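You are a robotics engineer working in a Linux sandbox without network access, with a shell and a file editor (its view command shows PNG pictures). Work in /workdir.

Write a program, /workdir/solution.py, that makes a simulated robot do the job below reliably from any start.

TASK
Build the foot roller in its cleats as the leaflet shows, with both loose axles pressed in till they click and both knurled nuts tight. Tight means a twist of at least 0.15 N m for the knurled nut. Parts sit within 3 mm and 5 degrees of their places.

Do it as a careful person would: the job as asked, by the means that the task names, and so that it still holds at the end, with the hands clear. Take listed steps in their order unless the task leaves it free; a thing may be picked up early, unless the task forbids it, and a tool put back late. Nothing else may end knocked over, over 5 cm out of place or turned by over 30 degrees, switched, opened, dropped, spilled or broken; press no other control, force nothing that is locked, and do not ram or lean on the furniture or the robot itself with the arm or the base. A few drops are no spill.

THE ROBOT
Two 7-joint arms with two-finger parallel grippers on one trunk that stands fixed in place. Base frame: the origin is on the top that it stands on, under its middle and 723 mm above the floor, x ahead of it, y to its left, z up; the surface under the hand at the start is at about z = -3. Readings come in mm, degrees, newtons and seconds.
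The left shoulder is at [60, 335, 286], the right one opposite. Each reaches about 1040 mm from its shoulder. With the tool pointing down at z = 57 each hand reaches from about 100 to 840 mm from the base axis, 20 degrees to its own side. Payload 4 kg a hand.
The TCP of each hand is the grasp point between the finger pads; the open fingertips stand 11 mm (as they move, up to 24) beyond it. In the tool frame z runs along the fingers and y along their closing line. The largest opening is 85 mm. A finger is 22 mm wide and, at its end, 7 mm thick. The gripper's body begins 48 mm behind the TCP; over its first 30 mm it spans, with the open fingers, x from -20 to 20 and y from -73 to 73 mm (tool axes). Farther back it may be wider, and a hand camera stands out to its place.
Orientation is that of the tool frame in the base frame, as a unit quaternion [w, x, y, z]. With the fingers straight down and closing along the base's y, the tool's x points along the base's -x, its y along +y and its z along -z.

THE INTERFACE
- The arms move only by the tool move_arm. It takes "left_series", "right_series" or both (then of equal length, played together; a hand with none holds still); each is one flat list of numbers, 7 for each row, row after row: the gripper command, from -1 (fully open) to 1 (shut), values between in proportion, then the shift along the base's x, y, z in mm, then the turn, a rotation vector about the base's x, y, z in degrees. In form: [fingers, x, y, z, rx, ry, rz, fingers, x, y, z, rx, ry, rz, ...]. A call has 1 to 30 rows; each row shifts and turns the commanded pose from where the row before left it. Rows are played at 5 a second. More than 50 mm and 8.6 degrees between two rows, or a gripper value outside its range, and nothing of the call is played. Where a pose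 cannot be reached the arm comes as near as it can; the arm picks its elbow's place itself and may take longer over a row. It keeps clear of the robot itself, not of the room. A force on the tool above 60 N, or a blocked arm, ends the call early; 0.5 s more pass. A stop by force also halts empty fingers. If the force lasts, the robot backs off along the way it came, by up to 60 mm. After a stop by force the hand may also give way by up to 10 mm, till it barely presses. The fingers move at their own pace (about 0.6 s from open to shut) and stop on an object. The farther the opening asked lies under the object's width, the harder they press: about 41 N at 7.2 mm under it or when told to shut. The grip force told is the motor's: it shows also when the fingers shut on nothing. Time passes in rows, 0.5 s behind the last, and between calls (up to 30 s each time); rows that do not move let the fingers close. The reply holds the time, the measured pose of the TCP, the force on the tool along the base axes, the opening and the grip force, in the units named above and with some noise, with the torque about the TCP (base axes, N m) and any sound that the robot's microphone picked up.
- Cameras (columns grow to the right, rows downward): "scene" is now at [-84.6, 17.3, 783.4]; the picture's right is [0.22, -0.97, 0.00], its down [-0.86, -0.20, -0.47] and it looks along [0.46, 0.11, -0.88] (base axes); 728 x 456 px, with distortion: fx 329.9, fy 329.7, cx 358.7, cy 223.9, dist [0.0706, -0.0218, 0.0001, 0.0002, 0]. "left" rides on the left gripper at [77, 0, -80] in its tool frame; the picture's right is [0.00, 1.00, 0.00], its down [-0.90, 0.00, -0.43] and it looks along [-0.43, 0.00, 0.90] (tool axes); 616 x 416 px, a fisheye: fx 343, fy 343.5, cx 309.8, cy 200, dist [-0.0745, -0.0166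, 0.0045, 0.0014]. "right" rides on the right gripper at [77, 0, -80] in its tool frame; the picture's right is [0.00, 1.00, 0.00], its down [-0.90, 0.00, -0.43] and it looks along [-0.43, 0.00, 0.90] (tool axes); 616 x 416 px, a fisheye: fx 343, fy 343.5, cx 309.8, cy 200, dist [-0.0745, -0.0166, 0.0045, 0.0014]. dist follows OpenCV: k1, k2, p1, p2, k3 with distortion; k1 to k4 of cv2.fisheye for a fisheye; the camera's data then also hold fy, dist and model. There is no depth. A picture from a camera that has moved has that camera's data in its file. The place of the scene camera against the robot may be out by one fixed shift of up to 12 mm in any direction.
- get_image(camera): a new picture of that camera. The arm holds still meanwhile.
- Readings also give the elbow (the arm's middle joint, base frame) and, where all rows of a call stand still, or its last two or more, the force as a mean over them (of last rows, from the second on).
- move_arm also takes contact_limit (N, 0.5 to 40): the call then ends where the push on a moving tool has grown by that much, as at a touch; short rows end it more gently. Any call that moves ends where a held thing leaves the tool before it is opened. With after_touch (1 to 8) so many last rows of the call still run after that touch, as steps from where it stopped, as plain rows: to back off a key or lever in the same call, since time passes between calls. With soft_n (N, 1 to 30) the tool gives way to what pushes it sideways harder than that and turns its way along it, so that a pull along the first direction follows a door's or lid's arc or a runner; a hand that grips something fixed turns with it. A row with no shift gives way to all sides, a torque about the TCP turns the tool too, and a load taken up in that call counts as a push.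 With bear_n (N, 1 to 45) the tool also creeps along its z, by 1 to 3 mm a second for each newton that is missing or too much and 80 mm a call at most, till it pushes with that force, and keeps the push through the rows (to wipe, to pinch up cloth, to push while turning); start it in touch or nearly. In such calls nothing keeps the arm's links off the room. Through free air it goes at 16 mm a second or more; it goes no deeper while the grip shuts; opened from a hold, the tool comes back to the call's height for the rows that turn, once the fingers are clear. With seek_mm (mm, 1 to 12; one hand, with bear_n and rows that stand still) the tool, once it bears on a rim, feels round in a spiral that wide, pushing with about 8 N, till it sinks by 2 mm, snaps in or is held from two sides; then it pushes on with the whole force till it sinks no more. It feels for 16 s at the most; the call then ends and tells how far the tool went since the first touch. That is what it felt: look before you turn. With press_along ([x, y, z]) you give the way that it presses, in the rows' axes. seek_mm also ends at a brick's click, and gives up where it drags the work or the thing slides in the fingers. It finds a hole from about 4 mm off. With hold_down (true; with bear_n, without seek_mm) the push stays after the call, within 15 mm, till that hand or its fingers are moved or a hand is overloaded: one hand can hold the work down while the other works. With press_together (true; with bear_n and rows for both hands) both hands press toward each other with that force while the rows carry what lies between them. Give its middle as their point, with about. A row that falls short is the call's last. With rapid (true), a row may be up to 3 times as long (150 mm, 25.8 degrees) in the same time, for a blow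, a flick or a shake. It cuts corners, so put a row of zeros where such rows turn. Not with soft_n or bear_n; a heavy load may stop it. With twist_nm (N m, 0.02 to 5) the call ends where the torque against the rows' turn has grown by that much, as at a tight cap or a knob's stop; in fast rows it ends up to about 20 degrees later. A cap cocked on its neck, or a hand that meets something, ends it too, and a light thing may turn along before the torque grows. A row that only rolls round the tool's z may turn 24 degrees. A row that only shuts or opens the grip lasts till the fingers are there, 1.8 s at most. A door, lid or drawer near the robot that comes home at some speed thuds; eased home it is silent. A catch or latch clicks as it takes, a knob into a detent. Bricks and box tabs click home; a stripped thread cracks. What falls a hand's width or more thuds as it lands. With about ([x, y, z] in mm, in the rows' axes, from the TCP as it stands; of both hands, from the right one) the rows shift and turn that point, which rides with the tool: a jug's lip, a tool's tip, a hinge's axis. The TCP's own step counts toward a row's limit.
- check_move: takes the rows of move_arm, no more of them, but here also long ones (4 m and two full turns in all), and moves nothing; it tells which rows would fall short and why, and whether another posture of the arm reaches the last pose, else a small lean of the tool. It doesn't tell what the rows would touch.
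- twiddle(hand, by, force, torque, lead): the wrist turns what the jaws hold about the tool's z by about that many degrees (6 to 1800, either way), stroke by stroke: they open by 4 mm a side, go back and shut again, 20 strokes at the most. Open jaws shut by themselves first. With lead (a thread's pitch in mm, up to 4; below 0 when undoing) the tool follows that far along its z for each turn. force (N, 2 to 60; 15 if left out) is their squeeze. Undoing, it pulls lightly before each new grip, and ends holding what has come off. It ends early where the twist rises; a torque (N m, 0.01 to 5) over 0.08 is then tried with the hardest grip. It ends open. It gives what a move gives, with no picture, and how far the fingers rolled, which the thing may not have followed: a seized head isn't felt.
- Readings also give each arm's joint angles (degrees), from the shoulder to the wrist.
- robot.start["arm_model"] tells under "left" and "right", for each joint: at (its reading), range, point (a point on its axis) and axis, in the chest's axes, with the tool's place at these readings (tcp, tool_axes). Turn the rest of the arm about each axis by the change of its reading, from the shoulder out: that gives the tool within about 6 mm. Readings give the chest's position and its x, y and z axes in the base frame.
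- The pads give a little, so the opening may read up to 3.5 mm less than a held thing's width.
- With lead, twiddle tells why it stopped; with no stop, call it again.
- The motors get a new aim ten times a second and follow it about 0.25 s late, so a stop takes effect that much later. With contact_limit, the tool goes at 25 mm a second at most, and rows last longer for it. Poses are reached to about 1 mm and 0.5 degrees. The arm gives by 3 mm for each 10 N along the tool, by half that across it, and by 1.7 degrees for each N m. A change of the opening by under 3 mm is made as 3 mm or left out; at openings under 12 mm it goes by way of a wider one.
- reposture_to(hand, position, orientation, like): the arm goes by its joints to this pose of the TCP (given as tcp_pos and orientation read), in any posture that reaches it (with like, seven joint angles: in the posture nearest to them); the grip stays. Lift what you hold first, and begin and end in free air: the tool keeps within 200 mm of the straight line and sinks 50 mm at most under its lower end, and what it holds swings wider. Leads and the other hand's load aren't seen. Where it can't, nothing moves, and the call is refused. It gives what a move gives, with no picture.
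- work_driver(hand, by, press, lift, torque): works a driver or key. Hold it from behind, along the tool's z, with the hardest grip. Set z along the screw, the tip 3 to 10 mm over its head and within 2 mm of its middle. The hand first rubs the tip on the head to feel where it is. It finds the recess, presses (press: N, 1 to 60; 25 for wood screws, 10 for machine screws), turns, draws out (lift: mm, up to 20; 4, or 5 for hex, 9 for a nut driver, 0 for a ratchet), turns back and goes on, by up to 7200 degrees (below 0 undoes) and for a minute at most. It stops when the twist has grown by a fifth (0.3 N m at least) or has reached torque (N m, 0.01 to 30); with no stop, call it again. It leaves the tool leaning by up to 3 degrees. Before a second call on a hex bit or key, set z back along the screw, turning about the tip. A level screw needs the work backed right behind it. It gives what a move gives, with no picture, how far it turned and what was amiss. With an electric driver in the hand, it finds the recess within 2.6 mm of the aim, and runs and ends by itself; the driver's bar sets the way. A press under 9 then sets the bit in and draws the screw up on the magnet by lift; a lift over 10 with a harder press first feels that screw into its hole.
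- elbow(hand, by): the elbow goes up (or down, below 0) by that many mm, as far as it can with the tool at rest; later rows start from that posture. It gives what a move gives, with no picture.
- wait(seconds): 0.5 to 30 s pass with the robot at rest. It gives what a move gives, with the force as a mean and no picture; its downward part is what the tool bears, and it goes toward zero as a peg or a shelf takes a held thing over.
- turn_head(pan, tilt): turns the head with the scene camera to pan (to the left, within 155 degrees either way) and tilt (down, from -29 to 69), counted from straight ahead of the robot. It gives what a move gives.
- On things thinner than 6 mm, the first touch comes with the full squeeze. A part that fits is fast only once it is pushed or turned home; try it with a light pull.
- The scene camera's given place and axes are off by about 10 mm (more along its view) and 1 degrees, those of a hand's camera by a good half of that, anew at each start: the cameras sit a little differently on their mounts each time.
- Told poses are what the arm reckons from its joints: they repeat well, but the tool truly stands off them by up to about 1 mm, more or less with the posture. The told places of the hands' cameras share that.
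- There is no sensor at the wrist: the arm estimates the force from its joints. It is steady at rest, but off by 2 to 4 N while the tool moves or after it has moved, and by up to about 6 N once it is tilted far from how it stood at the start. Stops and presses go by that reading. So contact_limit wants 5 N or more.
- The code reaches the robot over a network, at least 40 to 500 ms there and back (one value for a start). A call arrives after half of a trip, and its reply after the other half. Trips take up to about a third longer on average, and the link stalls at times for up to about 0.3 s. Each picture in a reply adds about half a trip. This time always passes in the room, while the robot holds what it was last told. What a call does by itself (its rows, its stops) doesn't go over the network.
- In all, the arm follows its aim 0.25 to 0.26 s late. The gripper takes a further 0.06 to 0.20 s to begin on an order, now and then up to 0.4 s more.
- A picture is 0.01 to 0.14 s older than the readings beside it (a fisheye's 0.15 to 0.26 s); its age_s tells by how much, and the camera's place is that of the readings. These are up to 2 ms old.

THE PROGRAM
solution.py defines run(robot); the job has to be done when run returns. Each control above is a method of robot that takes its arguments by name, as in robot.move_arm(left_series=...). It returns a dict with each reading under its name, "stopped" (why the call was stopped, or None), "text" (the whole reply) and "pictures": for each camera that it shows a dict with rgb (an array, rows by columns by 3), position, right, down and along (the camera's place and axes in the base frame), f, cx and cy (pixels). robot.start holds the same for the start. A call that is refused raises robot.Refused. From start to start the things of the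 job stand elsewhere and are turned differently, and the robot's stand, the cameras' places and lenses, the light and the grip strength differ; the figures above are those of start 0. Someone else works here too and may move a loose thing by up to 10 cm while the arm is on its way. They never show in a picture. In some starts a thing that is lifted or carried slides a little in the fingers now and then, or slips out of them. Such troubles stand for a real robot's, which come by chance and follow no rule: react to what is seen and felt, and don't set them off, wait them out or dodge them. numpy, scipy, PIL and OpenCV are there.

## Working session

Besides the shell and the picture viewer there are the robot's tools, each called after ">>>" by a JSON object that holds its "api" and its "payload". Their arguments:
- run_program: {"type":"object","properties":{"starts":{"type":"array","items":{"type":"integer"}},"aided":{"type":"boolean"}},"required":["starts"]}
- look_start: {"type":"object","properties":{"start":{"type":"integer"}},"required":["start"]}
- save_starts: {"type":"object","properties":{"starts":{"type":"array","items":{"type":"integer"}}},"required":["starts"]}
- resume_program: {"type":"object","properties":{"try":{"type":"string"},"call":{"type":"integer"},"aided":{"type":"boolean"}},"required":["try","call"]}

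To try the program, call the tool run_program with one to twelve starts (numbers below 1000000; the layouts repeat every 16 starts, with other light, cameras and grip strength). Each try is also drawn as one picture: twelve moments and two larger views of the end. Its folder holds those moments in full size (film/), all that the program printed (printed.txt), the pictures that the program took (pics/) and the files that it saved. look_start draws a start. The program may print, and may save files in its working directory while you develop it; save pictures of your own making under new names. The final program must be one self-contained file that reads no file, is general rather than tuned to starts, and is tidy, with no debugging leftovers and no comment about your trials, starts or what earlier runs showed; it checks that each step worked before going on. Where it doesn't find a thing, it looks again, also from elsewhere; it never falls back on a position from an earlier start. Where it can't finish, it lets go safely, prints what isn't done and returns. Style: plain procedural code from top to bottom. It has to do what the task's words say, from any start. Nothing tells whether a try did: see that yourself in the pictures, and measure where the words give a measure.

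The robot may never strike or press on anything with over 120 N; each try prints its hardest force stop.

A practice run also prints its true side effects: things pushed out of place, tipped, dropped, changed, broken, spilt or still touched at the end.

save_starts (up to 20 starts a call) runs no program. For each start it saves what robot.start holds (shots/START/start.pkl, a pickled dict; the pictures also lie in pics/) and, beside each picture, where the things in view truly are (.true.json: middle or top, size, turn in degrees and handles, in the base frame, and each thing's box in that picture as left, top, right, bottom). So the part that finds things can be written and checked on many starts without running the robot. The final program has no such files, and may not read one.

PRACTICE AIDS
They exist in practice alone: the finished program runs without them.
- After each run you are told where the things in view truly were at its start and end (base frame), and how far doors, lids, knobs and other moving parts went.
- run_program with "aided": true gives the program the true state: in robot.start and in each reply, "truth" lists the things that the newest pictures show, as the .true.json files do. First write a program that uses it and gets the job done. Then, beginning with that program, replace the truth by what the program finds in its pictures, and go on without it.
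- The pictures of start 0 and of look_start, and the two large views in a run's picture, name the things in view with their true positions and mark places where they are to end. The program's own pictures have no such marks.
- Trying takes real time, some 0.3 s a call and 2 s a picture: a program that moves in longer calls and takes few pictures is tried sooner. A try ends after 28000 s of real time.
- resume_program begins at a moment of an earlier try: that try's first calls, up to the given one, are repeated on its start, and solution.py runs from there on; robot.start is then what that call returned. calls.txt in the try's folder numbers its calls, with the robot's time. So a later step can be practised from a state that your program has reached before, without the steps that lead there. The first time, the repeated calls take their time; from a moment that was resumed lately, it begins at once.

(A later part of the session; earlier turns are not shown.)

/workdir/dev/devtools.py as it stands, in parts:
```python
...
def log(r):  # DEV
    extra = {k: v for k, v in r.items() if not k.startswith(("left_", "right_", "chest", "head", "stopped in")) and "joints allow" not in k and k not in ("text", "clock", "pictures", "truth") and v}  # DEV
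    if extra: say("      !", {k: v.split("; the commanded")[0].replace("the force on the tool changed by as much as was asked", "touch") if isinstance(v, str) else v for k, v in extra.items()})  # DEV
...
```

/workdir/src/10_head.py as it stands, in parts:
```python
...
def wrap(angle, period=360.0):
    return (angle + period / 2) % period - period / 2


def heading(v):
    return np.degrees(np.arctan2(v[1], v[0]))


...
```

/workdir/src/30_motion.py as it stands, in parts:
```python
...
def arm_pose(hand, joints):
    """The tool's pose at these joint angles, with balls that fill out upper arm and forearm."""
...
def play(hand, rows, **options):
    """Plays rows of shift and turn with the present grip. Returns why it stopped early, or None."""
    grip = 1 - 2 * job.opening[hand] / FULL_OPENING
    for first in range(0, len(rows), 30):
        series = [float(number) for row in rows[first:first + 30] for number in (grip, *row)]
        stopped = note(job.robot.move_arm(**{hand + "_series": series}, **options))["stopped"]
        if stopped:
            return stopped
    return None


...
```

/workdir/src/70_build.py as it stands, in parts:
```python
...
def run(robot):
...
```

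>>> {"api": "run_program", "payload": {"starts": [5,6,7,8,9,10,11,12,13,14,15,16], "aided": true}}

```text
start 5: the program ran to its end; ended at 1284 s after 754 calls; force stops 0; side effects: none; picture: runs/020_start5/film.png
truly, at the start (base frame, mm): fluted roller middle [358.0, 400.0, 24.0], turned 83.0 degrees; fluted roller middle [185.0, 553.0, 11.0], turned -15.0 degrees; fluted roller middle [396.0, 118.0, 24.0], turned -81.0 degrees; fluted roller middle [322.0, 554.0, 11.0], turned 130.0 degrees; fluted roller middle [480.0, 378.0, 24.0], turned -158.0 degrees; fluted roller middle [476.0, 479.0, 24.0], turned -137.0 degrees; fluted roller middle [461.0, 577.0, 11.0], turned -49.0 degrees; fluted roller middle [401.0, 520.0, 24.0], turned -21.0 degrees; grooved roller middle [349.0, 54.0, 28.0], turned 115.0 degrees; grooved roller middle [197.0, -74.0, 14.0], turned -93.0 degrees; grooved roller middle [188.0, 15.0, 15.0], turned -34.0 degrees; grooved roller middle [404.0, -97.0, 28.0], turned -168.0 degrees; grooved roller middle [456.0, -285.0, 15.0], turned 127.0 degrees; grooved roller middle [331.0, -284.0, 15.0], turned -52.0 degrees; drilled cheek middle [327.0, 277.0, 19.0], turned 3.0 degrees; wooden axle middle [474.0, -63.0, 75.0], turned -87.0 degrees
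truly, at the end (base frame, mm): fluted roller middle [307.0, 177.0, 39.0], turned 72.0 degrees; fluted roller middle [308.0, 178.0, 114.0], turned -44.0 degrees; fluted roller middle [354.0, 180.0, 39.0], turned -27.0 degrees; fluted roller middle [308.0, 178.0, 89.0], turned -153.0 degrees; fluted roller middle [355.0, 180.0, 64.0], turned -155.0 degrees; fluted roller middle [307.0, 178.0, 64.0], turned -36.0 degrees; fluted roller middle [356.0, 181.0, 114.0], turned -30.0 degrees; fluted roller middle [356.0, 180.0, 89.0], turned -21.0 degrees; grooved roller middle [402.0, 183.0, 43.0], turned 103.0 degrees; grooved roller middle [260.0, 176.0, 109.0], turned 139.0 degrees; grooved roller middle [260.0, 176.0, 76.0], turned -35.0 degrees; grooved roller middle [260.0, 175.0, 43.0], turned -176.0 degrees; grooved roller middle [404.0, 184.0, 109.0], turned 136.0 degrees; grooved roller middle [403.0, 184.0, 76.0], turned 43.0 degrees; drilled cheek middle [365.0, 249.0, 19.0], turned 4.0 degrees; wooden axle middle [355.0, 181.0, 79.0], turned -57.0 degrees
Mishap: the left arm was stopped (stopped (left hand): the held thing left the tool; the commanded pose is now the measured one)
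Mishap: the left arm was stopped (stopped (left hand): the held thing left the tool; the commanded pose is now the measured one)
Mishap: the grooved is not where it was
Mishap: the cheek does not go down
Mishap: the left arm was stopped (stopped (left hand): the held thing left the tool; the commanded pose is now the measured one)
Mishap: no cheek is to be had
Mishap: no cheek is to be had
Mishap: no cheek is to be had
Mishap: no cheek is to be had
Not fitted: cheek, nut, nut

start 6: the program ran to its end; ended at 1019 s after 583 calls; force stops 0; side effects: none; picture: runs/020_start6/film.png
truly, at the start (base frame, mm): fluted roller middle [330.0, 572.0, 11.0], turned -119.0 degrees; fluted roller middle [469.0, 386.0, 24.0], turned 100.0 degrees; fluted roller middle [428.0, 452.0, 24.0], turned 53.0 degrees; fluted roller middle [416.0, 270.0, 24.0], turned -132.0 degrees; fluted roller middle [504.0, 555.0, 11.0], turned 126.0 degrees; fluted roller middle [337.0, 260.0, 24.0], turned -38.0 degrees; fluted roller middle [558.0, 510.0, 24.0], turned -136.0 degrees; fluted roller middle [517.0, 457.0, 24.0], turned -9.0 degrees; grooved roller middle [324.0, 26.0, 28.0], turned 159.0 degrees; grooved roller middle [231.0, -101.0, 28.0], turned 12.0 degrees; grooved roller middle [240.0, 12.0, 28.0], turned 104.0 degrees; grooved roller middle [380.0, -34.0, 28.0], turned -124.0 degrees; grooved roller middle [173.0, -261.0, 15.0], turned -29.0 degrees; grooved roller middle [388.0, -232.0, 28.0], turned 57.0 degrees; drilled cheek middle [306.0, 115.0, 19.0], turned 170.0 degrees; wooden axle middle [455.0, -80.0, 75.0], turned -99.0 degrees
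truly, at the end (base frame, mm): fluted roller middle [387.0, 183.0, 114.0], turned -44.0 degrees; fluted roller middle [387.0, 184.0, 64.0], turned 95.0 degrees; fluted roller middle [339.0, 190.0, 64.0], turned 57.0 degrees; fluted roller middle [339.0, 191.0, 39.0], turned -107.0 degrees; fluted roller middle [339.0, 191.0, 114.0], turned -174.0 degrees; fluted roller middle [388.0, 184.0, 39.0], turned -79.0 degrees; fluted roller middle [339.0, 191.0, 89.0], turned -136.0 degrees; fluted roller middle [388.0, 183.0, 89.0], turned -9.0 degrees; grooved roller middle [435.0, 176.0, 43.0], turned 163.0 degrees; grooved roller middle [292.0, 198.0, 77.0], turned 13.0 degrees; grooved roller middle [291.0, 198.0, 43.0], turned 94.0 degrees; grooved roller middle [435.0, 176.0, 77.0], turned -123.0 degrees; grooved roller middle [292.0, 198.0, 110.0], turned 130.0 degrees; grooved roller middle [435.0, 176.0, 110.0], turned 58.0 degrees; drilled cheek middle [306.0, 115.0, 19.0], turned 170.0 degrees; wooden axle middle [388.0, 184.0, 79.0], turned -69.0 degrees
Mishap: the fingers did not get the fluted
Mishap: no cheek is to be had
Mishap: no cheek is to be had
Mishap: no cheek is to be had
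Mishap: no cheek is to be had
Mishap: no cheek is to be had
Mishap: no cheek is to be had
Not fitted: cheek, nut, nut

start 7: the program ran to its end; ended at 1956 s after 989 calls; force stops 0; side effects: roller frame tipped; picture: runs/020_start7/film.png
truly, at the start (base frame, mm): fluted roller middle [185.0, 476.0, 14.0], turned -180.0 degrees; fluted roller middle [327.0, 454.0, 10.0], turned 35.0 degrees; fluted roller middle [453.0, 362.0, 24.0], turned -88.0 degrees; fluted roller middle [318.0, 390.0, 24.0], turned -94.0 degrees; fluted roller middle [445.0, 234.0, 24.0], turned 35.0 degrees; fluted roller middle [337.0, 231.0, 24.0], turned 131.0 degrees; fluted roller middle [390.0, 402.0, 24.0], turned -24.0 degrees; fluted roller middle [444.0, 294.0, 24.0], turned -3.0 degrees; grooved roller middle [108.0, -193.0, 15.0], turned 108.0 degrees; grooved roller middle [175.0, -43.0, 28.0], turned 136.0 degrees; grooved roller middle [177.0, -223.0, 28.0], turned -59.0 degrees; grooved roller middle [235.0, -2.0, 28.0], turned -173.0 degrees; grooved roller middle [309.0, -307.0, 28.0], turned -171.0 degrees; grooved roller middle [269.0, -427.0, 14.0], turned -179.0 degrees; drilled cheek middle [285.0, 171.0, 19.0], turned -4.0 degrees; wooden axle middle [395.0, -195.0, 76.0], turned -94.0 degrees
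truly, at the end (base frame, mm): fluted roller middle [381.0, 317.0, 33.0], turned -90.0 degrees; fluted roller middle [355.0, 316.0, 33.0], turned 91.0 degrees; fluted roller middle [382.0, 268.0, 32.0], turned -87.0 degrees; fluted roller middle [330.0, 316.0, 33.0], turned -57.0 degrees; fluted roller middle [304.0, 316.0, 33.0], turned -90.0 degrees; fluted roller middle [304.0, 266.0, 33.0], turned 91.0 degrees; fluted roller middle [356.0, 267.0, 33.0], turned -89.0 degrees; fluted roller middle [330.0, 266.0, 33.0], turned -89.0 degrees; grooved roller middle [378.0, 217.0, 33.0], turned -91.0 degrees; grooved roller middle [307.0, 366.0, 33.0], turned 91.0 degrees; grooved roller middle [342.0, 366.0, 33.0], turned -89.0 degrees; grooved roller middle [309.0, 216.0, 33.0], turned 90.0 degrees; grooved roller middle [344.0, 217.0, 33.0], turned 91.0 degrees; grooved roller middle [376.0, 367.0, 33.0], turned -89.0 degrees; drilled cheek middle [402.0, 292.0, 34.0], turned -89.0 degrees; knurled nut middle [419.0, 367.0, 33.0], turned -89.0 degrees
Mishap: the fluted is not where it was
Mishap: the nut does not take to its thread
Mishap: the nut is not where it was
Mishap: no nut is to be had
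Mishap: the nut is not where it was
Mishap: the fingers did not get the nut
Mishap: no nut is to be had
Not fitted: nut

start 8: the program ran to its end; ended at 1073 s after 609 calls; force stops 6, the hardest at 92 N; side effects: roller frame tipped; roller cheek is still touched; roller nut1 is still touched; picture: runs/020_start8/film.png
truly, at the start (base frame, mm): fluted roller middle [367.0, 299.0, 17.0], turned 130.0 degrees; fluted roller middle [241.0, 249.0, 17.0], turned -81.0 degrees; fluted roller middle [407.0, -60.0, 17.0], turned -25.0 degrees; fluted roller middle [342.0, 362.0, 17.0], turned -55.0 degrees; fluted roller middle [242.0, 388.0, 3.0], turned -65.0 degrees; fluted roller middle [451.0, 263.0, 17.0], turned -174.0 degrees; fluted roller middle [482.0, 326.0, 3.0], turned 101.0 degrees; fluted roller middle [452.0, 208.0, 17.0], turned 34.0 degrees; grooved roller middle [231.0, -106.0, 21.0], turned 175.0 degrees; grooved roller middle [276.0, -181.0, 21.0], turned 58.0 degrees; grooved roller middle [290.0, -306.0, 21.0], turned -166.0 degrees; grooved roller middle [394.0, -240.0, 21.0], turned -6.0 degrees; grooved roller middle [355.0, -478.0, 7.0], turned -157.0 degrees; grooved roller middle [461.0, -398.0, 21.0], turned -73.0 degrees; drilled cheek middle [316.0, 108.0, 11.0], turned 9.0 degrees; wooden axle middle [501.0, -220.0, 68.0], turned -81.0 degrees
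truly, at the end (base frame, mm): grooved roller middle [684.0, -157.0, 741.0], turned 141.0 degrees; drilled cheek middle [607.0, -156.0, 736.0], turned 167.0 degrees; wooden axle middle [605.0, -118.0, 688.0], turned 123.0 degrees; wooden axle middle [650.0, -128.0, 704.0], turned 93.0 degrees; knurled nut middle [532.0, -151.0, 725.0], turned 41.0 degrees; knurled nut middle [582.0, -307.0, 0.0], turned -145.0 degrees; foot roller frame middle [627.0, -125.0, 698.0], turned 167.0 degrees
Mishap: the fingers did not get the fluted
Mishap: the nut does not take to its thread
Mishap: the right arm was stopped (stopped (right hand): the force on the tool passed its limit at 92 N (the readings are from after the stop); the commanded pose is now the measured one)
Mishap: the right hand was stopped (stopped in row 4 (right hand): the force on the tool passed its limit at 78 N (the readings are from after the stop); the commanded pose is now the measured one)
Mishap: the right hand was stopped (stopped in row 4 (right hand): the force on the tool passed its limit at 78 N (the readings are from after the stop); the commanded pose is now the measured one)
Mishap: the right hand was stopped (stopped in row 4 (right hand): the force on the tool passed its limit at 81 N (the readings are from after the stop); the commanded pose is now the measured one)
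Mishap: the right hand was stopped (stopped in row 4 (right hand): the force on the tool passed its limit at 83 N (the readings are from after the stop); the commanded pose is now the measured one)
Mishap: the right hand was stopped (stopped in row 4 (right hand): the force on the tool passed its limit at 82 N (the readings are from after the stop); the commanded pose is now the measured one)
Not fitted: nut, nut

start 9: the program ran to its end; ended at 1078 s after 573 calls; force stops 0; side effects: none; picture: runs/020_start9/film.png
truly, at the start (base frame, mm): fluted roller middle [365.0, 433.0, 19.0], turned -102.0 degrees; fluted roller middle [450.0, 164.0, 19.0], turned -176.0 degrees; fluted roller middle [416.0, 228.0, 19.0], turned 162.0 degrees; fluted roller middle [460.0, 412.0, 19.0], turned 82.0 degrees; fluted roller middle [333.0, 165.0, 19.0], turned 168.0 degrees; fluted roller middle [488.0, 262.0, 19.0], turned 158.0 degrees; fluted roller middle [586.0, 320.0, 19.0], turned 162.0 degrees; fluted roller middle [584.0, 460.0, 9.0], turned 158.0 degrees; grooved roller middle [203.0, -157.0, 23.0], turned -106.0 degrees; grooved roller middle [197.0, -236.0, 23.0], turned -11.0 degrees; grooved roller middle [127.0, -116.0, 9.0], turned -116.0 degrees; grooved roller middle [386.0, -426.0, 9.0], turned -2.0 degrees; grooved roller middle [284.0, -285.0, 23.0], turned -148.0 degrees; grooved roller middle [218.0, -383.0, 9.0], turned -11.0 degrees; drilled cheek middle [369.0, -53.0, 13.0], turned 177.0 degrees; wooden axle middle [424.0, -187.0, 73.0], turned -102.0 degrees
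truly, at the end (base frame, mm): fluted roller middle [371.0, 95.0, 113.0], turned -102.0 degrees; fluted roller middle [322.0, 107.0, 34.0], turned 163.0 degrees; fluted roller middle [371.0, 95.0, 61.0], turned 166.0 degrees; fluted roller middle [323.0, 107.0, 87.0], turned 82.0 degrees; fluted roller middle [372.0, 95.0, 34.0], turned -84.0 degrees; fluted roller middle [323.0, 106.0, 61.0], turned 165.0 degrees; fluted roller middle [371.0, 95.0, 87.0], turned 167.0 degrees; fluted roller middle [323.0, 107.0, 113.0], turned -13.0 degrees; grooved roller middle [422.0, 84.0, 39.0], turned -112.0 degrees; grooved roller middle [273.0, 118.0, 74.0], turned -13.0 degrees; grooved roller middle [421.0, 84.0, 74.0], turned 148.0 degrees; grooved roller middle [273.0, 118.0, 109.0], turned -86.0 degrees; grooved roller middle [273.0, 118.0, 39.0], turned -161.0 degrees; grooved roller middle [422.0, 84.0, 109.0], turned 131.0 degrees; drilled cheek middle [348.0, 101.0, 135.0], turned 167.0 degrees; wooden axle middle [372.0, 95.0, 77.0], turned -101.0 degrees
Mishap: no nut is to be had
The foot roller is built.

start 10: the program ran to its end; ended at 1595 s after 921 calls; force stops 1, the hardest at 73 N; side effects: roller frame tipped; picture: runs/020_start10/film.png
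truly, at the start (base frame, mm): fluted roller middle [390.0, 469.0, 14.0], turned 159.0 degrees; fluted roller middle [440.0, 380.0, 24.0], turned -173.0 degrees; fluted roller middle [215.0, 125.0, 17.0], turned -127.0 degrees; fluted roller middle [486.0, 432.0, 10.0], turned -136.0 degrees; fluted roller middle [537.0, 233.0, 24.0], turned 12.0 degrees; fluted roller middle [303.0, -3.0, 24.0], turned 53.0 degrees; fluted roller middle [595.0, 329.0, 24.0], turned 179.0 degrees; fluted roller middle [461.0, 231.0, 24.0], turned -124.0 degrees; grooved roller middle [143.0, -84.0, 14.0], turned 76.0 degrees; grooved roller middle [215.0, -11.0, 28.0], turned -31.0 degrees; grooved roller middle [178.0, -224.0, 28.0], turned -134.0 degrees; grooved roller middle [312.0, -250.0, 28.0], turned 124.0 degrees; grooved roller middle [351.0, -400.0, 28.0], turned -73.0 degrees; grooved roller middle [291.0, -315.0, 28.0], turned -94.0 degrees; drilled cheek middle [370.0, 163.0, 18.0], turned -13.0 degrees; wooden axle middle [422.0, -226.0, 78.0], turned -103.0 degrees
truly, at the end (base frame, mm): fluted roller middle [474.0, -201.0, 32.0], turned -101.0 degrees; fluted roller middle [424.0, -183.0, 41.0], turned 69.0 degrees; fluted roller middle [458.0, -249.0, 38.0], turned 57.0 degrees; fluted roller middle [449.0, -192.0, 36.0], turned -101.0 degrees; fluted roller middle [408.0, -232.0, 48.0], turned -114.0 degrees; fluted roller middle [383.0, -224.0, 51.0], turned 104.0 degrees; fluted roller middle [433.0, -240.0, 42.0], turned 70.0 degrees; fluted roller middle [400.0, -174.0, 46.0], turned 61.0 degrees; grooved roller middle [452.0, -140.0, 32.0], turned 62.0 degrees; grooved roller middle [372.0, -272.0, 56.0], turned -102.0 degrees; grooved roller middle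 [438.0, -296.0, 44.0], turned 61.0 degrees; grooved roller middle [419.0, -128.0, 38.0], turned 76.0 degrees; grooved roller middle [405.0, -284.0, 52.0], turned -91.0 degrees; grooved roller middle [485.0, -152.0, 27.0], turned -105.0 degrees; drilled cheek middle [486.0, -231.0, 32.0], turned -108.0 degrees; knurled nut middle [423.0, 46.0, 29.0], turned 45.0 degrees
Mishap: the left hand has no clear way there
Mishap: the fingers did not get the grooved
Mishap: the nut does not take to its thread
Mishap: the right hand was stopped (stopped in row 6 (right hand): the force on the tool passed its limit at 73 N (the readings are from after the stop); the commanded pose is now the measured one)
Mishap: the fingers did not get the nut
Mishap: the fingers did not get the nut
Mishap: the fingers did not get the nut
Mishap: the nut has fallen off its stud
Not fitted: nut, nut

start 11: the program ran to its end; ended at 1799 s after 1041 calls; force stops 0; side effects: none; picture: runs/020_start11/film.png
truly, at the start (base frame, mm): fluted roller middle [317.0, 466.0, 20.0], turned -64.0 degrees; fluted roller middle [180.0, 533.0, 20.0], turned -82.0 degrees; fluted roller middle [190.0, 465.0, 20.0], turned -82.0 degrees; fluted roller middle [416.0, 512.0, 20.0], turned 64.0 degrees; fluted roller middle [319.0, 536.0, 20.0], turned -5.0 degrees; fluted roller middle [190.0, 683.0, 10.0], turned -167.0 degrees; fluted roller middle [262.0, 633.0, 20.0], turned -17.0 degrees; fluted roller middle [428.0, 596.0, 13.0], turned 105.0 degrees; grooved roller middle [224.0, -4.0, 25.0], turned -157.0 degrees; grooved roller middle [287.0, 184.0, 25.0], turned 77.0 degrees; grooved roller middle [219.0, 75.0, 25.0], turned 96.0 degrees; grooved roller middle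 [224.0, 197.0, 25.0], turned 111.0 degrees; grooved roller middle [347.0, 77.0, 25.0], turned -180.0 degrees; grooved roller middle [450.0, -143.0, 25.0], turned 22.0 degrees; drilled cheek middle [256.0, 385.0, 15.0], turned 8.0 degrees; wooden axle middle [445.0, 42.0, 74.0], turned -82.0 degrees
truly, at the end (base frame, mm): fluted roller middle [297.0, 288.0, 36.0], turned -65.0 degrees; fluted roller middle [246.0, 280.0, 62.0], turned -17.0 degrees; fluted roller middle [246.0, 281.0, 36.0], turned -133.0 degrees; fluted roller middle [296.0, 287.0, 89.0], turned 80.0 degrees; fluted roller middle [296.0, 287.0, 62.0], turned -3.0 degrees; fluted roller middle [190.0, 683.0, 10.0], turned -167.0 degrees; fluted roller middle [298.0, 463.0, 20.0], turned 137.0 degrees; fluted roller middle [429.0, 596.0, 13.0], turned 104.0 degrees; grooved roller middle [224.0, -4.0, 25.0], turned -157.0 degrees; grooved roller middle [287.0, 184.0, 25.0], turned 77.0 degrees; grooved roller middle [219.0, 75.0, 25.0], turned 96.0 degrees; grooved roller middle [224.0, 197.0, 25.0], turned 111.0 degrees; grooved roller middle [347.0, 77.0, 25.0], turned -180.0 degrees; grooved roller middle [450.0, -143.0, 25.0], turned 22.0 degrees; drilled cheek middle [256.0, 385.0, 15.0], turned 8.0 degrees; wooden axle middle [296.0, 288.0, 78.0], turned -82.0 degrees
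Mishap: the part has slipped out of the fingers
Mishap: the fluted is not where it was
Mishap: no fluted is to be had
Mishap: no fluted is to be had
Mishap: no fluted is to be had
Mishap: no fluted is to be had
Mishap: the left hand was stopped (stopped in row 4 (left hand): the held thing left the tool; the commanded pose is now the measured one)
Not fitted: fluted, fluted, fluted, grooved, grooved, grooved, grooved, grooved, grooved, cheek, nut, nut

start 12: the program ran to its end; ended at 1701 s after 888 calls; force stops 0; side effects: roller frame tipped; picture: runs/020_start12/film.png
truly, at the start (base frame, mm): fluted roller middle [478.0, 416.0, 24.0], turned 66.0 degrees; fluted roller middle [240.0, 521.0, 11.0], turned -28.0 degrees; fluted roller middle [338.0, 529.0, 11.0], turned 157.0 degrees; fluted roller middle [345.0, 416.0, 24.0], turned -116.0 degrees; fluted roller middle [207.0, 86.0, 24.0], turned -1.0 degrees; fluted roller middle [371.0, 339.0, 24.0], turned 176.0 degrees; fluted roller middle [408.0, 484.0, 24.0], turned -161.0 degrees; fluted roller middle [392.0, 54.0, 24.0], turned -82.0 degrees; grooved roller middle [172.0, -2.0, 15.0], turned 95.0 degrees; grooved roller middle [147.0, -270.0, 14.0], turned -89.0 degrees; grooved roller middle [226.0, 11.0, 28.0], turned -92.0 degrees; grooved roller middle [399.0, -331.0, 15.0], turned 155.0 degrees; grooved roller middle [337.0, -204.0, 28.0], turned 15.0 degrees; grooved roller middle [215.0, -360.0, 14.0], turned -173.0 degrees; drilled cheek middle [317.0, 239.0, 19.0], turned -1.0 degrees; wooden axle middle [444.0, -115.0, 76.0], turned -91.0 degrees
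truly, at the end (base frame, mm): fluted roller middle [292.0, 129.0, 32.0], turned 55.0 degrees; fluted roller middle [207.0, 181.0, 27.0], turned 177.0 degrees; fluted roller middle [338.0, 529.0, 11.0], turned 157.0 degrees; fluted roller middle [347.0, 147.0, 24.0], turned -108.0 degrees; fluted roller middle [320.0, 220.0, 43.0], turned 1.0 degrees; fluted roller middle [272.0, 247.0, 42.0], turned 179.0 degrees; fluted roller middle [313.0, 166.0, 36.0], turned -146.0 degrees; fluted roller middle [272.0, 221.0, 42.0], turned 179.0 degrees; grooved roller middle [321.0, 250.0, 42.0], turned 178.0 degrees; grooved roller middle [245.0, 143.0, 62.0], turned 26.0 degrees; grooved roller middle [389.0, 138.0, 28.0], turned -93.0 degrees; grooved roller middle [243.0, 141.0, 28.0], turned 148.0 degrees; grooved roller middle [389.0, 145.0, 62.0], turned -22.0 degrees; grooved roller middle [389.0, 140.0, 96.0], turned 36.0 degrees; drilled cheek middle [317.0, 239.0, 19.0], turned -1.0 degrees; wooden axle middle [321.0, 260.0, 42.0], turned -1.0 degrees
Mishap: the right arm was stopped (stopped (right hand): the held thing left the tool; the commanded pose is now the measured one)
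Mishap: the fluted does not go down
Mishap: the fluted does not go down
Mishap: the left arm was stopped (stopped (left hand): the held thing left the tool; the commanded pose is now the measured one)
Mishap: the grooved is not where it was
Mishap: the right hand was stopped (stopped in row 4 (right hand): the held thing left the tool; the commanded pose is now the measured one)
Mishap: no grooved is to be had
Mishap: no grooved is to be had
Mishap: no grooved is to be had
Mishap: no grooved is to be had
Mishap: no grooved is to be had
Mishap: no grooved is to be had
Not fitted: grooved, cheek, nut, nut

start 13: the program ran to its end; ended at 1577 s after 942 calls; force stops 0; side effects: none; picture: runs/020_start13/film.png
truly, at the start (base frame, mm): fluted roller middle [257.0, 634.0, 19.0], turned 29.0 degrees; fluted roller middle [414.0, 645.0, 13.0], turned -41.0 degrees; fluted roller middle [244.0, 437.0, 26.0], turned -87.0 degrees; fluted roller middle [326.0, 659.0, 16.0], turned 5.0 degrees; fluted roller middle [316.0, 425.0, 26.0], turned -5.0 degrees; fluted roller middle [464.0, 462.0, 26.0], turned -103.0 degrees; fluted roller middle [495.0, 528.0, 19.0], turned 77.0 degrees; fluted roller middle [470.0, 588.0, 26.0], turned 39.0 degrees; grooved roller middle [225.0, -29.0, 31.0], turned 124.0 degrees; grooved roller middle [246.0, -147.0, 31.0], turned -53.0 degrees; grooved roller middle [170.0, 47.0, 17.0], turned -51.0 degrees; grooved roller middle [313.0, 178.0, 31.0], turned 62.0 degrees; grooved roller middle [356.0, 67.0, 31.0], turned 106.0 degrees; grooved roller middle [392.0, 152.0, 31.0], turned 27.0 degrees; drilled cheek middle [380.0, 482.0, 21.0], turned -80.0 degrees; wooden axle middle [460.0, -2.0, 80.0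], turned -87.0 degrees
truly, at the end (base frame, mm): fluted roller middle [335.0, 253.0, 120.0], turned 178.0 degrees; fluted roller middle [284.0, 250.0, 68.0], turned 46.0 degrees; fluted roller middle [335.0, 253.0, 94.0], turned -87.0 degrees; fluted roller middle [284.0, 250.0, 120.0], turned -38.0 degrees; fluted roller middle [334.0, 253.0, 42.0], turned 5.0 degrees; fluted roller middle [284.0, 250.0, 42.0], turned -105.0 degrees; fluted roller middle [284.0, 250.0, 94.0], turned -43.0 degrees; fluted roller middle [334.0, 253.0, 68.0], turned 40.0 degrees; grooved roller middle [385.0, 255.0, 116.0], turned 125.0 degrees; grooved roller middle [234.0, 248.0, 116.0], turned -51.0 degrees; grooved roller middle [234.0, 247.0, 81.0], turned -51.0 degrees; grooved roller middle [385.0, 256.0, 46.0], turned 147.0 degrees; grooved roller middle [385.0, 255.0, 81.0], turned 111.0 degrees; grooved roller middle [233.0, 247.0, 46.0], turned 30.0 degrees; drilled cheek middle [310.0, 251.0, 141.0], turned 3.0 degrees; wooden axle middle [334.0, 253.0, 84.0], turned -60.0 degrees
Mishap: the part has slipped out of the fingers
Mishap: the left arm was stopped (stopped (left hand): the held thing left the tool; the commanded pose is now the measured one)
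Mishap: the left arm was stopped (stopped (left hand): the held thing left the tool; the commanded pose is now the measured one)
Mishap: the nut is not where it was
Mishap: the left arm was stopped (stopped (left hand): the held thing left the tool; the commanded pose is now the measured one)
Mishap: no nut is to be had
Mishap: no nut is to be had
Mishap: no nut is to be had
Mishap: no nut is to be had
Mishap: no nut is to be had
Mishap: no nut is to be had
Not fitted: nut

start 14: the program ran to its end; ended at 1578 s after 912 calls; force stops 0; side effects: none; picture: runs/020_start14/film.png
truly, at the start (base frame, mm): fluted roller middle [498.0, 266.0, 27.0], turned -122.0 degrees; fluted roller middle [368.0, 327.0, 27.0], turned -80.0 degrees; fluted roller middle [243.0, 413.0, 20.0], turned 136.0 degrees; fluted roller middle [507.0, 373.0, 27.0], turned 58.0 degrees; fluted roller middle [364.0, 206.0, 27.0], turned 116.0 degrees; fluted roller middle [386.0, 386.0, 27.0], turned 50.0 degrees; fluted roller middle [449.0, 338.0, 27.0], turned -94.0 degrees; fluted roller middle [442.0, 188.0, 27.0], turned 15.0 degrees; grooved roller middle [224.0, -246.0, 31.0], turned -13.0 degrees; grooved roller middle [200.0, -93.0, 31.0], turned 85.0 degrees; grooved roller middle [204.0, -374.0, 31.0], turned -156.0 degrees; grooved roller middle [369.0, -421.0, 31.0], turned 90.0 degrees; grooved roller middle [386.0, -165.0, 31.0], turned -97.0 degrees; grooved roller middle [411.0, -503.0, 17.0], turned -1.0 degrees; drilled cheek middle [340.0, 116.0, 21.0], turned -4.0 degrees; wooden axle middle [456.0, -264.0, 82.0], turned -94.0 degrees
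truly, at the end (base frame, mm): fluted roller middle [359.0, 10.0, 69.0], turned -123.0 degrees; fluted roller middle [308.0, 13.0, 69.0], turned -69.0 degrees; fluted roller middle [360.0, 10.0, 43.0], turned 112.0 degrees; fluted roller middle [307.0, 13.0, 96.0], turned 51.0 degrees; fluted roller middle [359.0, 9.0, 96.0], turned -92.0 degrees; fluted roller middle [308.0, 13.0, 43.0], turned 16.0 degrees; grooved roller middle [411.0, 7.0, 83.0], turned -12.0 degrees; grooved roller middle [411.0, 7.0, 47.0], turned 84.0 degrees; grooved roller middle [410.0, 7.0, 119.0], turned 178.0 degrees; grooved roller middle [256.0, 16.0, 83.0], turned 93.0 degrees; grooved roller middle [256.0, 17.0, 47.0], turned -150.0 degrees; grooved roller middle [256.0, 17.0, 119.0], turned 110.0 degrees; drilled cheek middle [333.0, 11.0, 144.0], turned -4.0 degrees; wooden axle middle [359.0, 10.0, 86.0], turned -94.0 degrees; wooden axle middle [308.0, 14.0, 86.0], turned -93.0 degrees; knurled nut middle [256.0, 17.0, 163.0], turned 13.0 degrees
Mishap: the fluted is not where it was
Mishap: the right arm was stopped (stopped (right hand): the held thing left the tool; the commanded pose is now the measured one)
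Mishap: no nut is to be had
Mishap: the left arm was stopped (stopped (left hand): the held thing left the tool; the commanded pose is now the measured one)
The foot roller is built.

start 15: the program ran to its end; ended at 1199 s after 644 calls; force stops 0; side effects: none; picture: runs/020_start15/film.png
truly, at the start (base frame, mm): fluted roller middle [364.0, 564.0, 4.0], turned -10.0 degrees; fluted roller middle [530.0, 520.0, 4.0], turned 7.0 degrees; fluted roller middle [534.0, 307.0, 17.0], turned 82.0 degrees; fluted roller middle [616.0, 467.0, 10.0], turned 59.0 degrees; fluted roller middle [421.0, 408.0, 17.0], turned -102.0 degrees; fluted roller middle [423.0, 362.0, 17.0], turned 170.0 degrees; fluted roller middle [603.0, 409.0, 4.0], turned -161.0 degrees; fluted roller middle [527.0, 379.0, 17.0], turned 119.0 degrees; grooved roller middle [213.0, -98.0, 21.0], turned -42.0 degrees; grooved roller middle [201.0, 3.0, 21.0], turned -20.0 degrees; grooved roller middle [202.0, -237.0, 21.0], turned 36.0 degrees; grooved roller middle [345.0, 15.0, 21.0], turned -52.0 degrees; grooved roller middle [349.0, -255.0, 21.0], turned 84.0 degrees; grooved roller middle [252.0, -271.0, 21.0], turned -89.0 degrees; drilled cheek middle [373.0, 264.0, 12.0], turned -12.0 degrees; wooden axle middle [431.0, -109.0, 69.0], turned -102.0 degrees
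truly, at the end (base frame, mm): fluted roller middle [330.0, 172.0, 83.0], turned 75.0 degrees; fluted roller middle [330.0, 172.0, 32.0], turned 86.0 degrees; fluted roller middle [378.0, 161.0, 57.0], turned -102.0 degrees; fluted roller middle [377.0, 161.0, 32.0], turned -151.0 degrees; fluted roller middle [378.0, 161.0, 83.0], turned -161.0 degrees; fluted roller middle [329.0, 171.0, 57.0], turned 122.0 degrees; grooved roller middle [425.0, 151.0, 70.0], turned -47.0 degrees; grooved roller middle [282.0, 182.0, 36.0], turned -14.0 degrees; grooved roller middle [282.0, 182.0, 104.0], turned 35.0 degrees; grooved roller middle [425.0, 151.0, 36.0], turned -43.0 degrees; grooved roller middle [282.0, 182.0, 70.0], turned 85.0 degrees; grooved roller middle [426.0, 151.0, 104.0], turned -90.0 degrees; drilled cheek middle [354.0, 167.0, 128.0], turned -12.0 degrees; wooden axle middle [377.0, 162.0, 73.0], turned -72.0 degrees; wooden axle middle [329.0, 172.0, 73.0], turned -102.0 degrees; knurled nut middle [425.0, 151.0, 146.0], turned -3.0 degrees
Mishap: the fluted is not where it was
The foot roller is built.

start 16: the program ran to its end; ended at 1443 s after 761 calls; force stops 0; side effects: none; picture: runs/020_start16/film.png
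truly, at the start (base frame, mm): fluted roller middle [307.0, 573.0, 9.0], turned -11.0 degrees; fluted roller middle [299.0, 437.0, 23.0], turned -97.0 degrees; fluted roller middle [362.0, 350.0, 23.0], turned 83.0 degrees; fluted roller middle [244.0, 569.0, 16.0], turned -179.0 degrees; fluted roller middle [386.0, 491.0, 23.0], turned -152.0 degrees; fluted roller middle [509.0, 508.0, 23.0], turned -157.0 degrees; fluted roller middle [557.0, 361.0, 13.0], turned -96.0 degrees; fluted roller middle [472.0, 367.0, 23.0], turned 41.0 degrees; grooved roller middle [183.0, 53.0, 27.0], turned 60.0 degrees; grooved roller middle [280.0, -31.0, 27.0], turned 73.0 degrees; grooved roller middle [198.0, -120.0, 27.0], turned -109.0 degrees; grooved roller middle [256.0, 99.0, 27.0], turned 16.0 degrees; grooved roller middle [183.0, -313.0, 13.0], turned -12.0 degrees; grooved roller middle [355.0, -308.0, 20.0], turned -144.0 degrees; drilled cheek middle [334.0, 279.0, 18.0], turned -7.0 degrees; wooden axle middle [426.0, -94.0, 76.0], turned -97.0 degrees
truly, at the end (base frame, mm): fluted roller middle [347.0, 175.0, 90.0], turned 64.0 degrees; fluted roller middle [348.0, 175.0, 64.0], turned -98.0 degrees; fluted roller middle [348.0, 176.0, 38.0], turned 89.0 degrees; fluted roller middle [298.0, 181.0, 116.0], turned -37.0 degrees; fluted roller middle [298.0, 182.0, 64.0], turned -148.0 degrees; fluted roller middle [347.0, 175.0, 116.0], turned -121.0 degrees; fluted roller middle [298.0, 181.0, 90.0], turned 107.0 degrees; fluted roller middle [297.0, 182.0, 38.0], turned 33.0 degrees; grooved roller middle [247.0, 187.0, 42.0], turned 70.0 degrees; grooved roller middle [397.0, 170.0, 77.0], turned 66.0 degrees; grooved roller middle [248.0, 187.0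, 77.0], turned -115.0 degrees; grooved roller middle [396.0, 169.0, 42.0], turned -7.0 degrees; grooved roller middle [248.0, 187.0, 111.0], turned 47.0 degrees; grooved roller middle [397.0, 170.0, 111.0], turned 39.0 degrees; drilled cheek middle [323.0, 179.0, 136.0], turned -6.0 degrees; wooden axle middle [347.0, 176.0, 80.0], turned -82.0 degrees
Mishap: no nut is to be had
The foot roller is built.
```

```bash
cd /workdir; ls runs | tail -13 | tr '\n' ' '; echo; grep -h DONE runs/020*/log.txt | tr '\n' ';'; for s in 7 8 10; do echo; echo == $s; awk '/STEP 17/{p=1} /TROUBLE the nut does not take/{if(p)exit} p' runs/020_start$s/log.txt | grep -E " at \[|stroke|twist|borne|STEP|torque" | sed -E 's/ +/ /g; s/\[ /[/g; s/ \]/]/g; s/^\[[0-9]+ (c[0-9]+) v[0-9]+\]/\1/; s/, / /g; s/ real [0-9]+//' | grep -v "stroke 288" | cut -c1-105 | tail -17; done
```

```text
019_start2 020_start10 020_start11 020_start12 020_start13 020_start14 020_start15 020_start16 020_start5 020_start6 020_start7 020_start8 020_start9 
[1595 c921 v171] DONE 2 left, real 3991;[1799 c1040 v212] DONE 12 left, real 2696;[1701 c888 v218] DONE 4 left, real 2585;[1577 c942 v215] DONE 1 left, real 2968;[1578 c912 v161] DONE 0 left, real 4250;[1199 c644 v102] DONE 0 left, real 5333;[1443 c761 v116] DONE 0 left, real 4478;[1284 c754 v182] DONE 3 left, real 2069;[1019 c583 v147] DONE 3 left, real 1441;[1956 c987 v171] DONE 1 left, real 5915;[1072 c609 v95] DONE 2 left, real 3587;[1078 c573 v103] DONE 0 left, real 2655;
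== 7
c741 stroke 33.3 7.76
c741 at [0.57 0.36 -0.3] F [2.6 -1.9 1.4] T [0.18 0.97 -0.28] w 26.2 g 34.7 j7 -79.6
c743 twist 0.22
c744 twist 0.17
c745 twist 0.21
c746 twist 0.24
c747 twist 0.23
c748 twist 0.26
c749 twist 0.23
c750 twist 0.27
c751 twist 0.25
c752 twist 0.26
c753 twist 0.32
c754 twist 0.32
c755 twist 0.3
c756 twist 0.25
c757 borne 0.13

== 8
c576 stroke 5.27 8.94
c576 at [-0.3 0.02 0.2] F [-3.5 -0.2 -0.2] T [0.26 -0.23 -0.28] w 26.1 g 30.9 j7 97.9
c578 twist 0.15
c579 twist 0.27
c580 twist 0.25
c581 twist 0.2
c582 twist 0.25
c583 twist 0.22
c584 twist 0.26
c585 twist 0.32
c586 twist 0.38
c587 twist 0.32
c588 twist 0.27
c589 twist 0.34
c590 twist 0.32
c591 twist 0.28
c592 borne 0.13

== 10
c661 stroke 6.78 7.53
c661 at [0.3 -0.37 -0.42] F [-0.7 4.7 1.7] T [-0.56 -0.27 -0.29] w 27.2 g 65.7 j7 99.1
c663 twist 0.27
c664 twist 0.37
c665 twist 0.41
c666 twist 0.24
c667 twist 0.43
c668 twist 0.36
c669 twist 0.29
c670 twist 0.27
c671 twist 0.29
c672 twist 0.31
c673 twist 0.26
c674 twist 0.14
c675 twist 0.18
c676 twist 0.1
c677 borne 0.13
```

```bash
cd /workdir && cat > dev/nuts.py <<'E'
import glob,re,sys
for d in sorted(glob.glob('runs/'+sys.argv[1]+'*')):
    L=open(d+'/log.txt').read().split('\n'); out=None; p=False
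    for i,l in enumerate(L):
        if 'STEP 17' in l or 'STEP 18' in l: p=True; print(); print(d[5:],l.split()[4],end=': ')
        if not p: continue
        if 'hover' in l: print(l.split()[4][0].upper(),end=' ')
        if ' held ' in l: print('g'+l.split()[-1].split('.')[0],end=' ')
        if ' at [' in l and 'stroke' not in L[i-1]: print('h'+re.search(r'at \[(.*?)\]',l)[1].split()[2],end=' ')
        if 'stroke' in l:
            a=float(l.split('stroke')[1].split()[0]); print('.' if a==288 else f'({a:.0f}@{l.split("stroke")[1].split()[1]})',end='')
        if 'twist' in l and 'twist' not in L[i+1]: n=0; 
        if 'borne' in l:
            k=1
            while 'twist' in L[i-k]: k+=1
            print(f'[n{k-1} b{l.split()[-1]}]',end='')
        if 'TROUBLE' in l: print(' T:'+l.split('TROUBLE')[1][:22],end=' ')
        if 'does not take' in l: p=False
E
python3 dev/nuts.py 020; echo; grep -E "^(5[3-7][0-9]) " runs/020_start8/trace.txt | sed -E 's/ +/ /g; s/, / /g; s/real [0-9]+ //; s/move_arm //' | grep -B3 -A2 twist | cut -c1-175 | tail -14
```

```text
020_start10 17: R g71 h7.28 ..(288@2.0).(38@3.0)[n14 b0.01]...(5@6.13)[n14 b0.03](19@6.15)[n14 b0.02].(85@7.22)[n14 b0.24](7@7.51)[n14 b0.22](7@7.53)[n14 b0.13] T: the nut does not take 
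020_start13 17: L g39 gtool'} gone)  T: the left arm was stop L g39 L g39 gtool'} gone)  T: the left arm was stop L  T: the nut is not where  L g38 gtool'} gone)  T: the left arm was stop L g38 h7.13 .(68@1.0)....(23@5.0)[n14 b0.02]..(7@7.08)[n13 b0.56]
020_start13 18:  T: no nut is to be had  T: no nut is to be had  T: no nut is to be had  T: no nut is to be had  T: no nut is to be had  T: no nut is to be had 
020_start14 17: L g52 L L L L L L  T: no nut is to be had R g52 R g52 R g52 h9.36 ........(185@8.0)[n14 b0.48]
020_start14 18: L g52 L L g53 L g52 gtool'} gone)  T: the left arm was stop L g53 L g53 L g52 h8.86 ...(249@3.0)[n14 b0.02].(191@4.87)[n14 b0.01].(152@6.53)[n14 b0.0].(136@8.06)[n14 b0.1](2@8.53)[n14 b0.66]
020_start15 17: L g33 h5.97 (171@0.0)..(99@2.0).(27@3.0)[n14 b0.01]...(109@6.09)[n14 b0.09](8@6.47)[n14 b0.54]
020_start15 18: R g33 R g33 h6.54 ..(40@2.0)(288@2.0)..(28@4.0)[n14 b0.0]..(83@6.1)[n14 b0.13](26@6.39)[n10 b0.61]
020_start16 17: L g43 h6.94 .(218@1.0)......(178@7.0)[n7 b0.34]
020_start16 18: L g44 L L L L L L g44  T: no nut is to be had R g43 R g43 h7.6 ..(24@2.0)..(8@4.0)[n14 b0.03](19@4.03)[n14 b-0.05](100@4.09)[n14 b0.0](187@4.44)[n14 b0.03](41@5.09)[n14 b0.02]..(62@7.23)[n14 b0.25](3@7.44)[n2 b0.26]
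020_start7 17: R g59 h7.4 ........(5@8.0)[n14 b0.12](20@8.02)[n14 b0.36]
020_start7 18: L g59 L g59 h8.2 ..(169@2.0)..(97@4.0)[n14 b0.01].(134@5.34)[n14 b0.0].(97@6.8)[n14 b0.01](109@7.14)[n14 b-0.01](67@7.52)[n14 b0.17](4@7.75)[n14 b0.05](33@7.76)[n14 b0.13] T: the nut does not take 
020_start8 17: R g56 h8.7 ...(61@3.0)[n14 b0.02].....(201@8.21)[n14 b0.17](4@8.91)[n14 b0.19](1@8.92)[n14 b0.16](4@8.93)[n14 b0.17](5@8.94)[n14 b0.13] T: the nut does not take 
020_start9 17: L g56 h6.61 (6@0.0)......(163@6.0)[n11 b0.38]
020_start9 18:  T: no nut is to be had R g56 h6.76 ......(178@6.0)[n6 b0.6]
--
553 1000.9 {} right [405.0 22.4 167.0] [-1.0 0.5 -0.4] [-0.15 -0.19 -0.12] 36.3 [9.2 55.1 -74.6 87.4 53.7 79.3 91.8] None
554 1002.5 {} right [404.7 22.4 166.7] [-0.4 -0.8 -0.2] [0.15 -0.11 -0.05] 36.3 [8.9 56.1 -76.2 87.6 55.0 80.3 100.8] None
555 1004.0 {} right [404.8 22.4 166.6] [-0.4 -0.7 -0.1] [0.15 -0.1 -0.04] 26.1 [8.9 56.1 -76.2 87.5 55.0 80.3 100.8] None
556 1005.0 {'twist_nm': 0.2} right [403.5 22.5 166.2] [-1.8 1.2 -0.7] [-0.02 -0.09 -0.2] 26.1 [9.2 54.6 -74.0 87.8 53.2 78.5 97.6] stopped in row 2 (right hand): the torque gr
557 1006.3 {} right [403.7 22.6 166.2] [-3.2 0.6 -0.3] [0.02 -0.09 -0.11] 26.1 [9.3 54.7 -74.1 87.6 53.2 78.7 97.6] None
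558 1007.2 {} right [404.2 22.7 166.4] [-2.7 0.8 -0.8] [-0.01 -0.09 -0.01] 26.1 [9.3 54.7 -74.0 87.5 53.1 78.6 97.3] None
--
573 1021.8 {} right [404.1 21.8 166.3] [-0.2 -0.3 -0.7] [0.1 -0.08 -0.13] 36.3 [9.4 53.9 -72.7 87.6 52.1 77.8 93.2] None
574 1023.3 {} right [405.1 23.1 166.7] [-0.3 -1.0 -0.3] [0.23 -0.14 -0.07] 36.3 [9.2 54.9 -74.2 87.5 53.4 78.8 101.7] None
575 1024.8 {} right [405.3 22.7 166.7] [-0.4 -1.6 -0.4] [0.27 -0.18 -0.08] 26.1 [9.1 54.8 -74.2 87.6 53.4 78.7 101.7] None
576 1025.9 {'twist_nm': 0.2} right [403.7 23.1 166.6] [-3.5 -0.2 -0.2] [0.26 -0.23 -0.28] 26.1 [9.6 53.2 -71.7 87.8 51.2 76.8 97.9] stopped in row 2 (right hand): the torque g
577 1027.2 {} right [404.0 23.1 166.6] [-3.7 -1.0 0.0] [0.18 -0.25 -0.15] 26.1 [9.5 53.2 -71.7 87.7 51.2 76.8 97.9] None
578 1028.1 {} right [404.4 22.5 166.6] [-2.9 0.4 -0.6] [0.16 -0.19 0.0] 26.1 [9.3 53.2 -71.7 87.8 51.1 76.6 97.7] None
```

```bash
cd /workdir && cat > dev/tw.py <<'E'
import re,sys,numpy as np
exec(open('/workdir/dev/lab.py').read())
def trace(run):
    T={}
    for l in open(f'/workdir/runs/{run}/trace.txt'):
        m=re.match(r'(\d+) (\S+) real \d+ (\w+) (\{.*?\}) (left|right) (\[.*?\]) (\[.*?\]) (\[.*?\]) (\S+) (\[.*?\]) (.*)',l)
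        if m: T[int(m[1])]=Record(t=float(m[2]),name=m[3],opt=m[4],hand=m[5],p=np.array(eval(m[6])),F=np.array(eval(m[7])),T=np.array(eval(m[8])),w=float(m[9]),q=np.array(eval(m[10])),stop=m[11])
    return T
def series(run,last=5):
    T=trace(run); L=open(f'/workdir/runs/{run}/log.txt').read().split('TROUBLE the nut does not')[0].split('\n'); out=[]
    for i,l in enumerate(L):
        if 'borne' in l:
            c=int(re.search(r' c(\d+)',l)[1]); k=1
            while 'twist' in L[i-k]: k+=1
            R=[T[j] for j in range(c-k-1,c+1)]; y=[heading(arm_pose(r.hand,r.q).axes[:,0]) for r in R]
            out.append(f"{run[4:]} c{c} j3={R[0].q[2]:.0f} T "+' '.join(f'{100*r.T[2]:.0f}' for r in R)+' | yaw '+' '.join(f'{wrap(y[0]-a):.1f}' for a in y[1::3]+y[-2:])+f' | w {R[1].w} {R[-2].w}')
    print('\n'.join(out[-last:]))
if __name__=='__main__':
    for a in sys.argv[1:]: series(*[(a.split(':')[0]),int(a.split(':')[1])])
E
python3 dev/tw.py 020_start8:6 020_start10:4 020_start7:4 020_start15:5 020_start9:2 020_start14:2 020_start16:2
```

```text
start8 c467 j3=-35 T -3 -2 -4 -8 -4 -8 -6 -11 -10 -10 -12 -12 -12 -10 -14 -10 -12 | yaw -0.0 2.1 4.2 6.5 8.3 9.8 9.8 9.8 | w 26.1 26.1
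start8 c512 j3=41 T -16 -13 7 11 12 9 7 9 10 13 11 9 9 4 2 5 -12 | yaw -0.1 1.7 4.1 5.9 8.0 9.8 9.4 9.8 | w 26.1 26.1
start8 c532 j3=-77 T -17 -16 1 9 4 14 15 12 10 11 14 16 17 16 16 16 -3 | yaw -0.2 1.5 3.5 5.8 7.9 9.3 9.2 9.3 | w 26.1 26.1
start8 c552 j3=-76 T -15 -11 -1 1 9 10 12 19 17 21 22 20 17 15 11 8 -8 | yaw 0.0 1.8 3.7 5.9 7.9 10.0 9.4 10.0 | w 26.1 26.1
start8 c572 j3=-74 T -20 -11 -1 1 8 14 8 12 12 8 7 6 7 12 10 9 -8 | yaw -0.0 1.8 3.9 5.8 7.9 9.9 9.3 9.9 | w 26.1 26.1
start8 c592 j3=-72 T -28 -15 0 12 10 5 10 7 11 17 23 17 12 19 17 13 0 | yaw 0.2 1.6 3.8 5.9 7.8 9.9 9.3 9.9 | w 26.1 26.1
start10 c612 j3=-61 T -7 -7 -4 -4 -12 -11 -8 6 6 -7 -11 -21 -21 -31 -23 -15 -17 | yaw -0.1 1.7 4.0 6.2 8.2 9.4 9.4 9.4 | w 27.2 27.2
start10 c637 j3=-16 T -27 -22 -10 -3 -19 -14 -2 17 -7 -5 -1 4 4 1 4 -9 -33 | yaw 0.0 1.8 3.9 5.9 8.1 9.8 9.7 9.8 | w 27.2 27.2
start10 c657 j3=-76 T -27 -26 -5 1 0 15 6 12 1 -5 -5 10 8 11 12 13 -9 | yaw -0.1 1.3 3.5 5.6 7.9 9.5 9.1 9.5 | w 27.2 27.2
start10 c677 j3=-72 T -29 -28 -1 9 13 -4 15 8 1 -1 1 3 -2 -14 -10 -18 -31 | yaw -0.1 1.4 3.4 5.7 7.8 9.3 9.3 9.3 | w 27.2 27.2
start7 c697 j3=26 T -26 -23 -24 -20 -23 -17 -15 -16 -19 -20 -20 -18 -18 -20 -18 -20 -19 | yaw 0.0 2.0 4.1 6.2 8.2 9.5 9.5 9.5 | w 26.9 26.9
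start7 c717 j3=51 T -16 -5 8 9 8 8 11 8 11 8 7 9 8 2 8 8 -9 | yaw 0.0 1.8 3.9 5.9 8.0 9.7 9.1 9.7 | w 26.2 26.2
start7 c737 j3=97 T -19 -11 0 -7 -7 -4 -3 -1 0 1 3 4 -4 -4 -6 -6 -11 | yaw -0.1 1.7 3.8 6.2 8.0 9.4 9.4 9.4 | w 26.2 25.9
start7 c757 j3=78 T -28 -26 -4 -9 -5 -2 -3 0 -3 1 -1 0 6 6 4 -1 -14 | yaw -0.5 1.4 3.5 5.6 7.7 9.3 8.9 9.3 | w 26.2 26.2
start15 c504 j3=15 T 0 6 18 23 25 24 24 22 25 19 22 19 18 16 14 11 2 | yaw 0.1 1.8 4.0 5.8 8.3 9.6 9.6 9.6 | w 26.5 26.5
start15 c524 j3=92 T 4 2 18 23 14 12 10 4 6 11 12 12 33 44 50 56 2 | yaw -0.3 1.3 3.4 5.4 6.8 9.2 8.1 9.2 | w 25.5 25.5
start15 c595 j3=-53 T 9 10 18 19 10 4 2 7 10 9 11 13 6 11 15 15 15 | yaw -0.1 2.0 4.2 6.2 8.2 9.8 9.8 9.8 | w 26.0 26.0
start15 c625 j3=-11 T -11 3 12 5 6 1 0 13 14 18 21 21 19 19 18 23 10 | yaw -0.4 1.4 3.7 5.8 7.9 9.4 8.9 9.4 | w 26.5 26.5
start15 c641 j3=-58 T 16 13 22 35 34 37 30 21 23 32 63 69 8 | yaw -0.1 1.5 3.4 5.0 5.5 6.5 | w 26.0 26.0
start9 c479 j3=-26 T -7 -10 26 28 18 21 34 24 18 21 25 24 49 11 | yaw -0.2 1.4 3.4 5.4 7.4 6.4 7.4 | w 26.4 26.8
start9 c570 j3=39 T -2 6 18 33 44 54 48 58 -2 | yaw 0.0 0.9 2.9 2.9 4.0 | w 26.4 26.4
start14 c889 j3=-7 T -13 -8 3 1 2 1 6 8 8 0 -2 -4 5 2 -1 -2 -12 | yaw -0.0 1.5 3.8 5.7 7.9 9.3 9.3 9.3 | w 26.9 26.9
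start14 c909 j3=88 T 6 14 23 21 20 17 18 20 18 10 14 20 23 36 48 59 -7 | yaw -0.1 1.9 4.0 5.8 7.8 9.6 8.6 9.6 | w 27.6 27.6
start16 c750 j3=-26 T 10 21 29 2 26 38 23 13 15 15 21 24 30 35 39 37 12 | yaw -0.0 1.6 3.9 5.9 8.0 9.8 9.3 9.8 | w 26.5 26.5
start16 c758 j3=-71 T -16 -16 33 37 11 | yaw 0.0 1.0 0.7 1.0 | w 25.9 25.9
```

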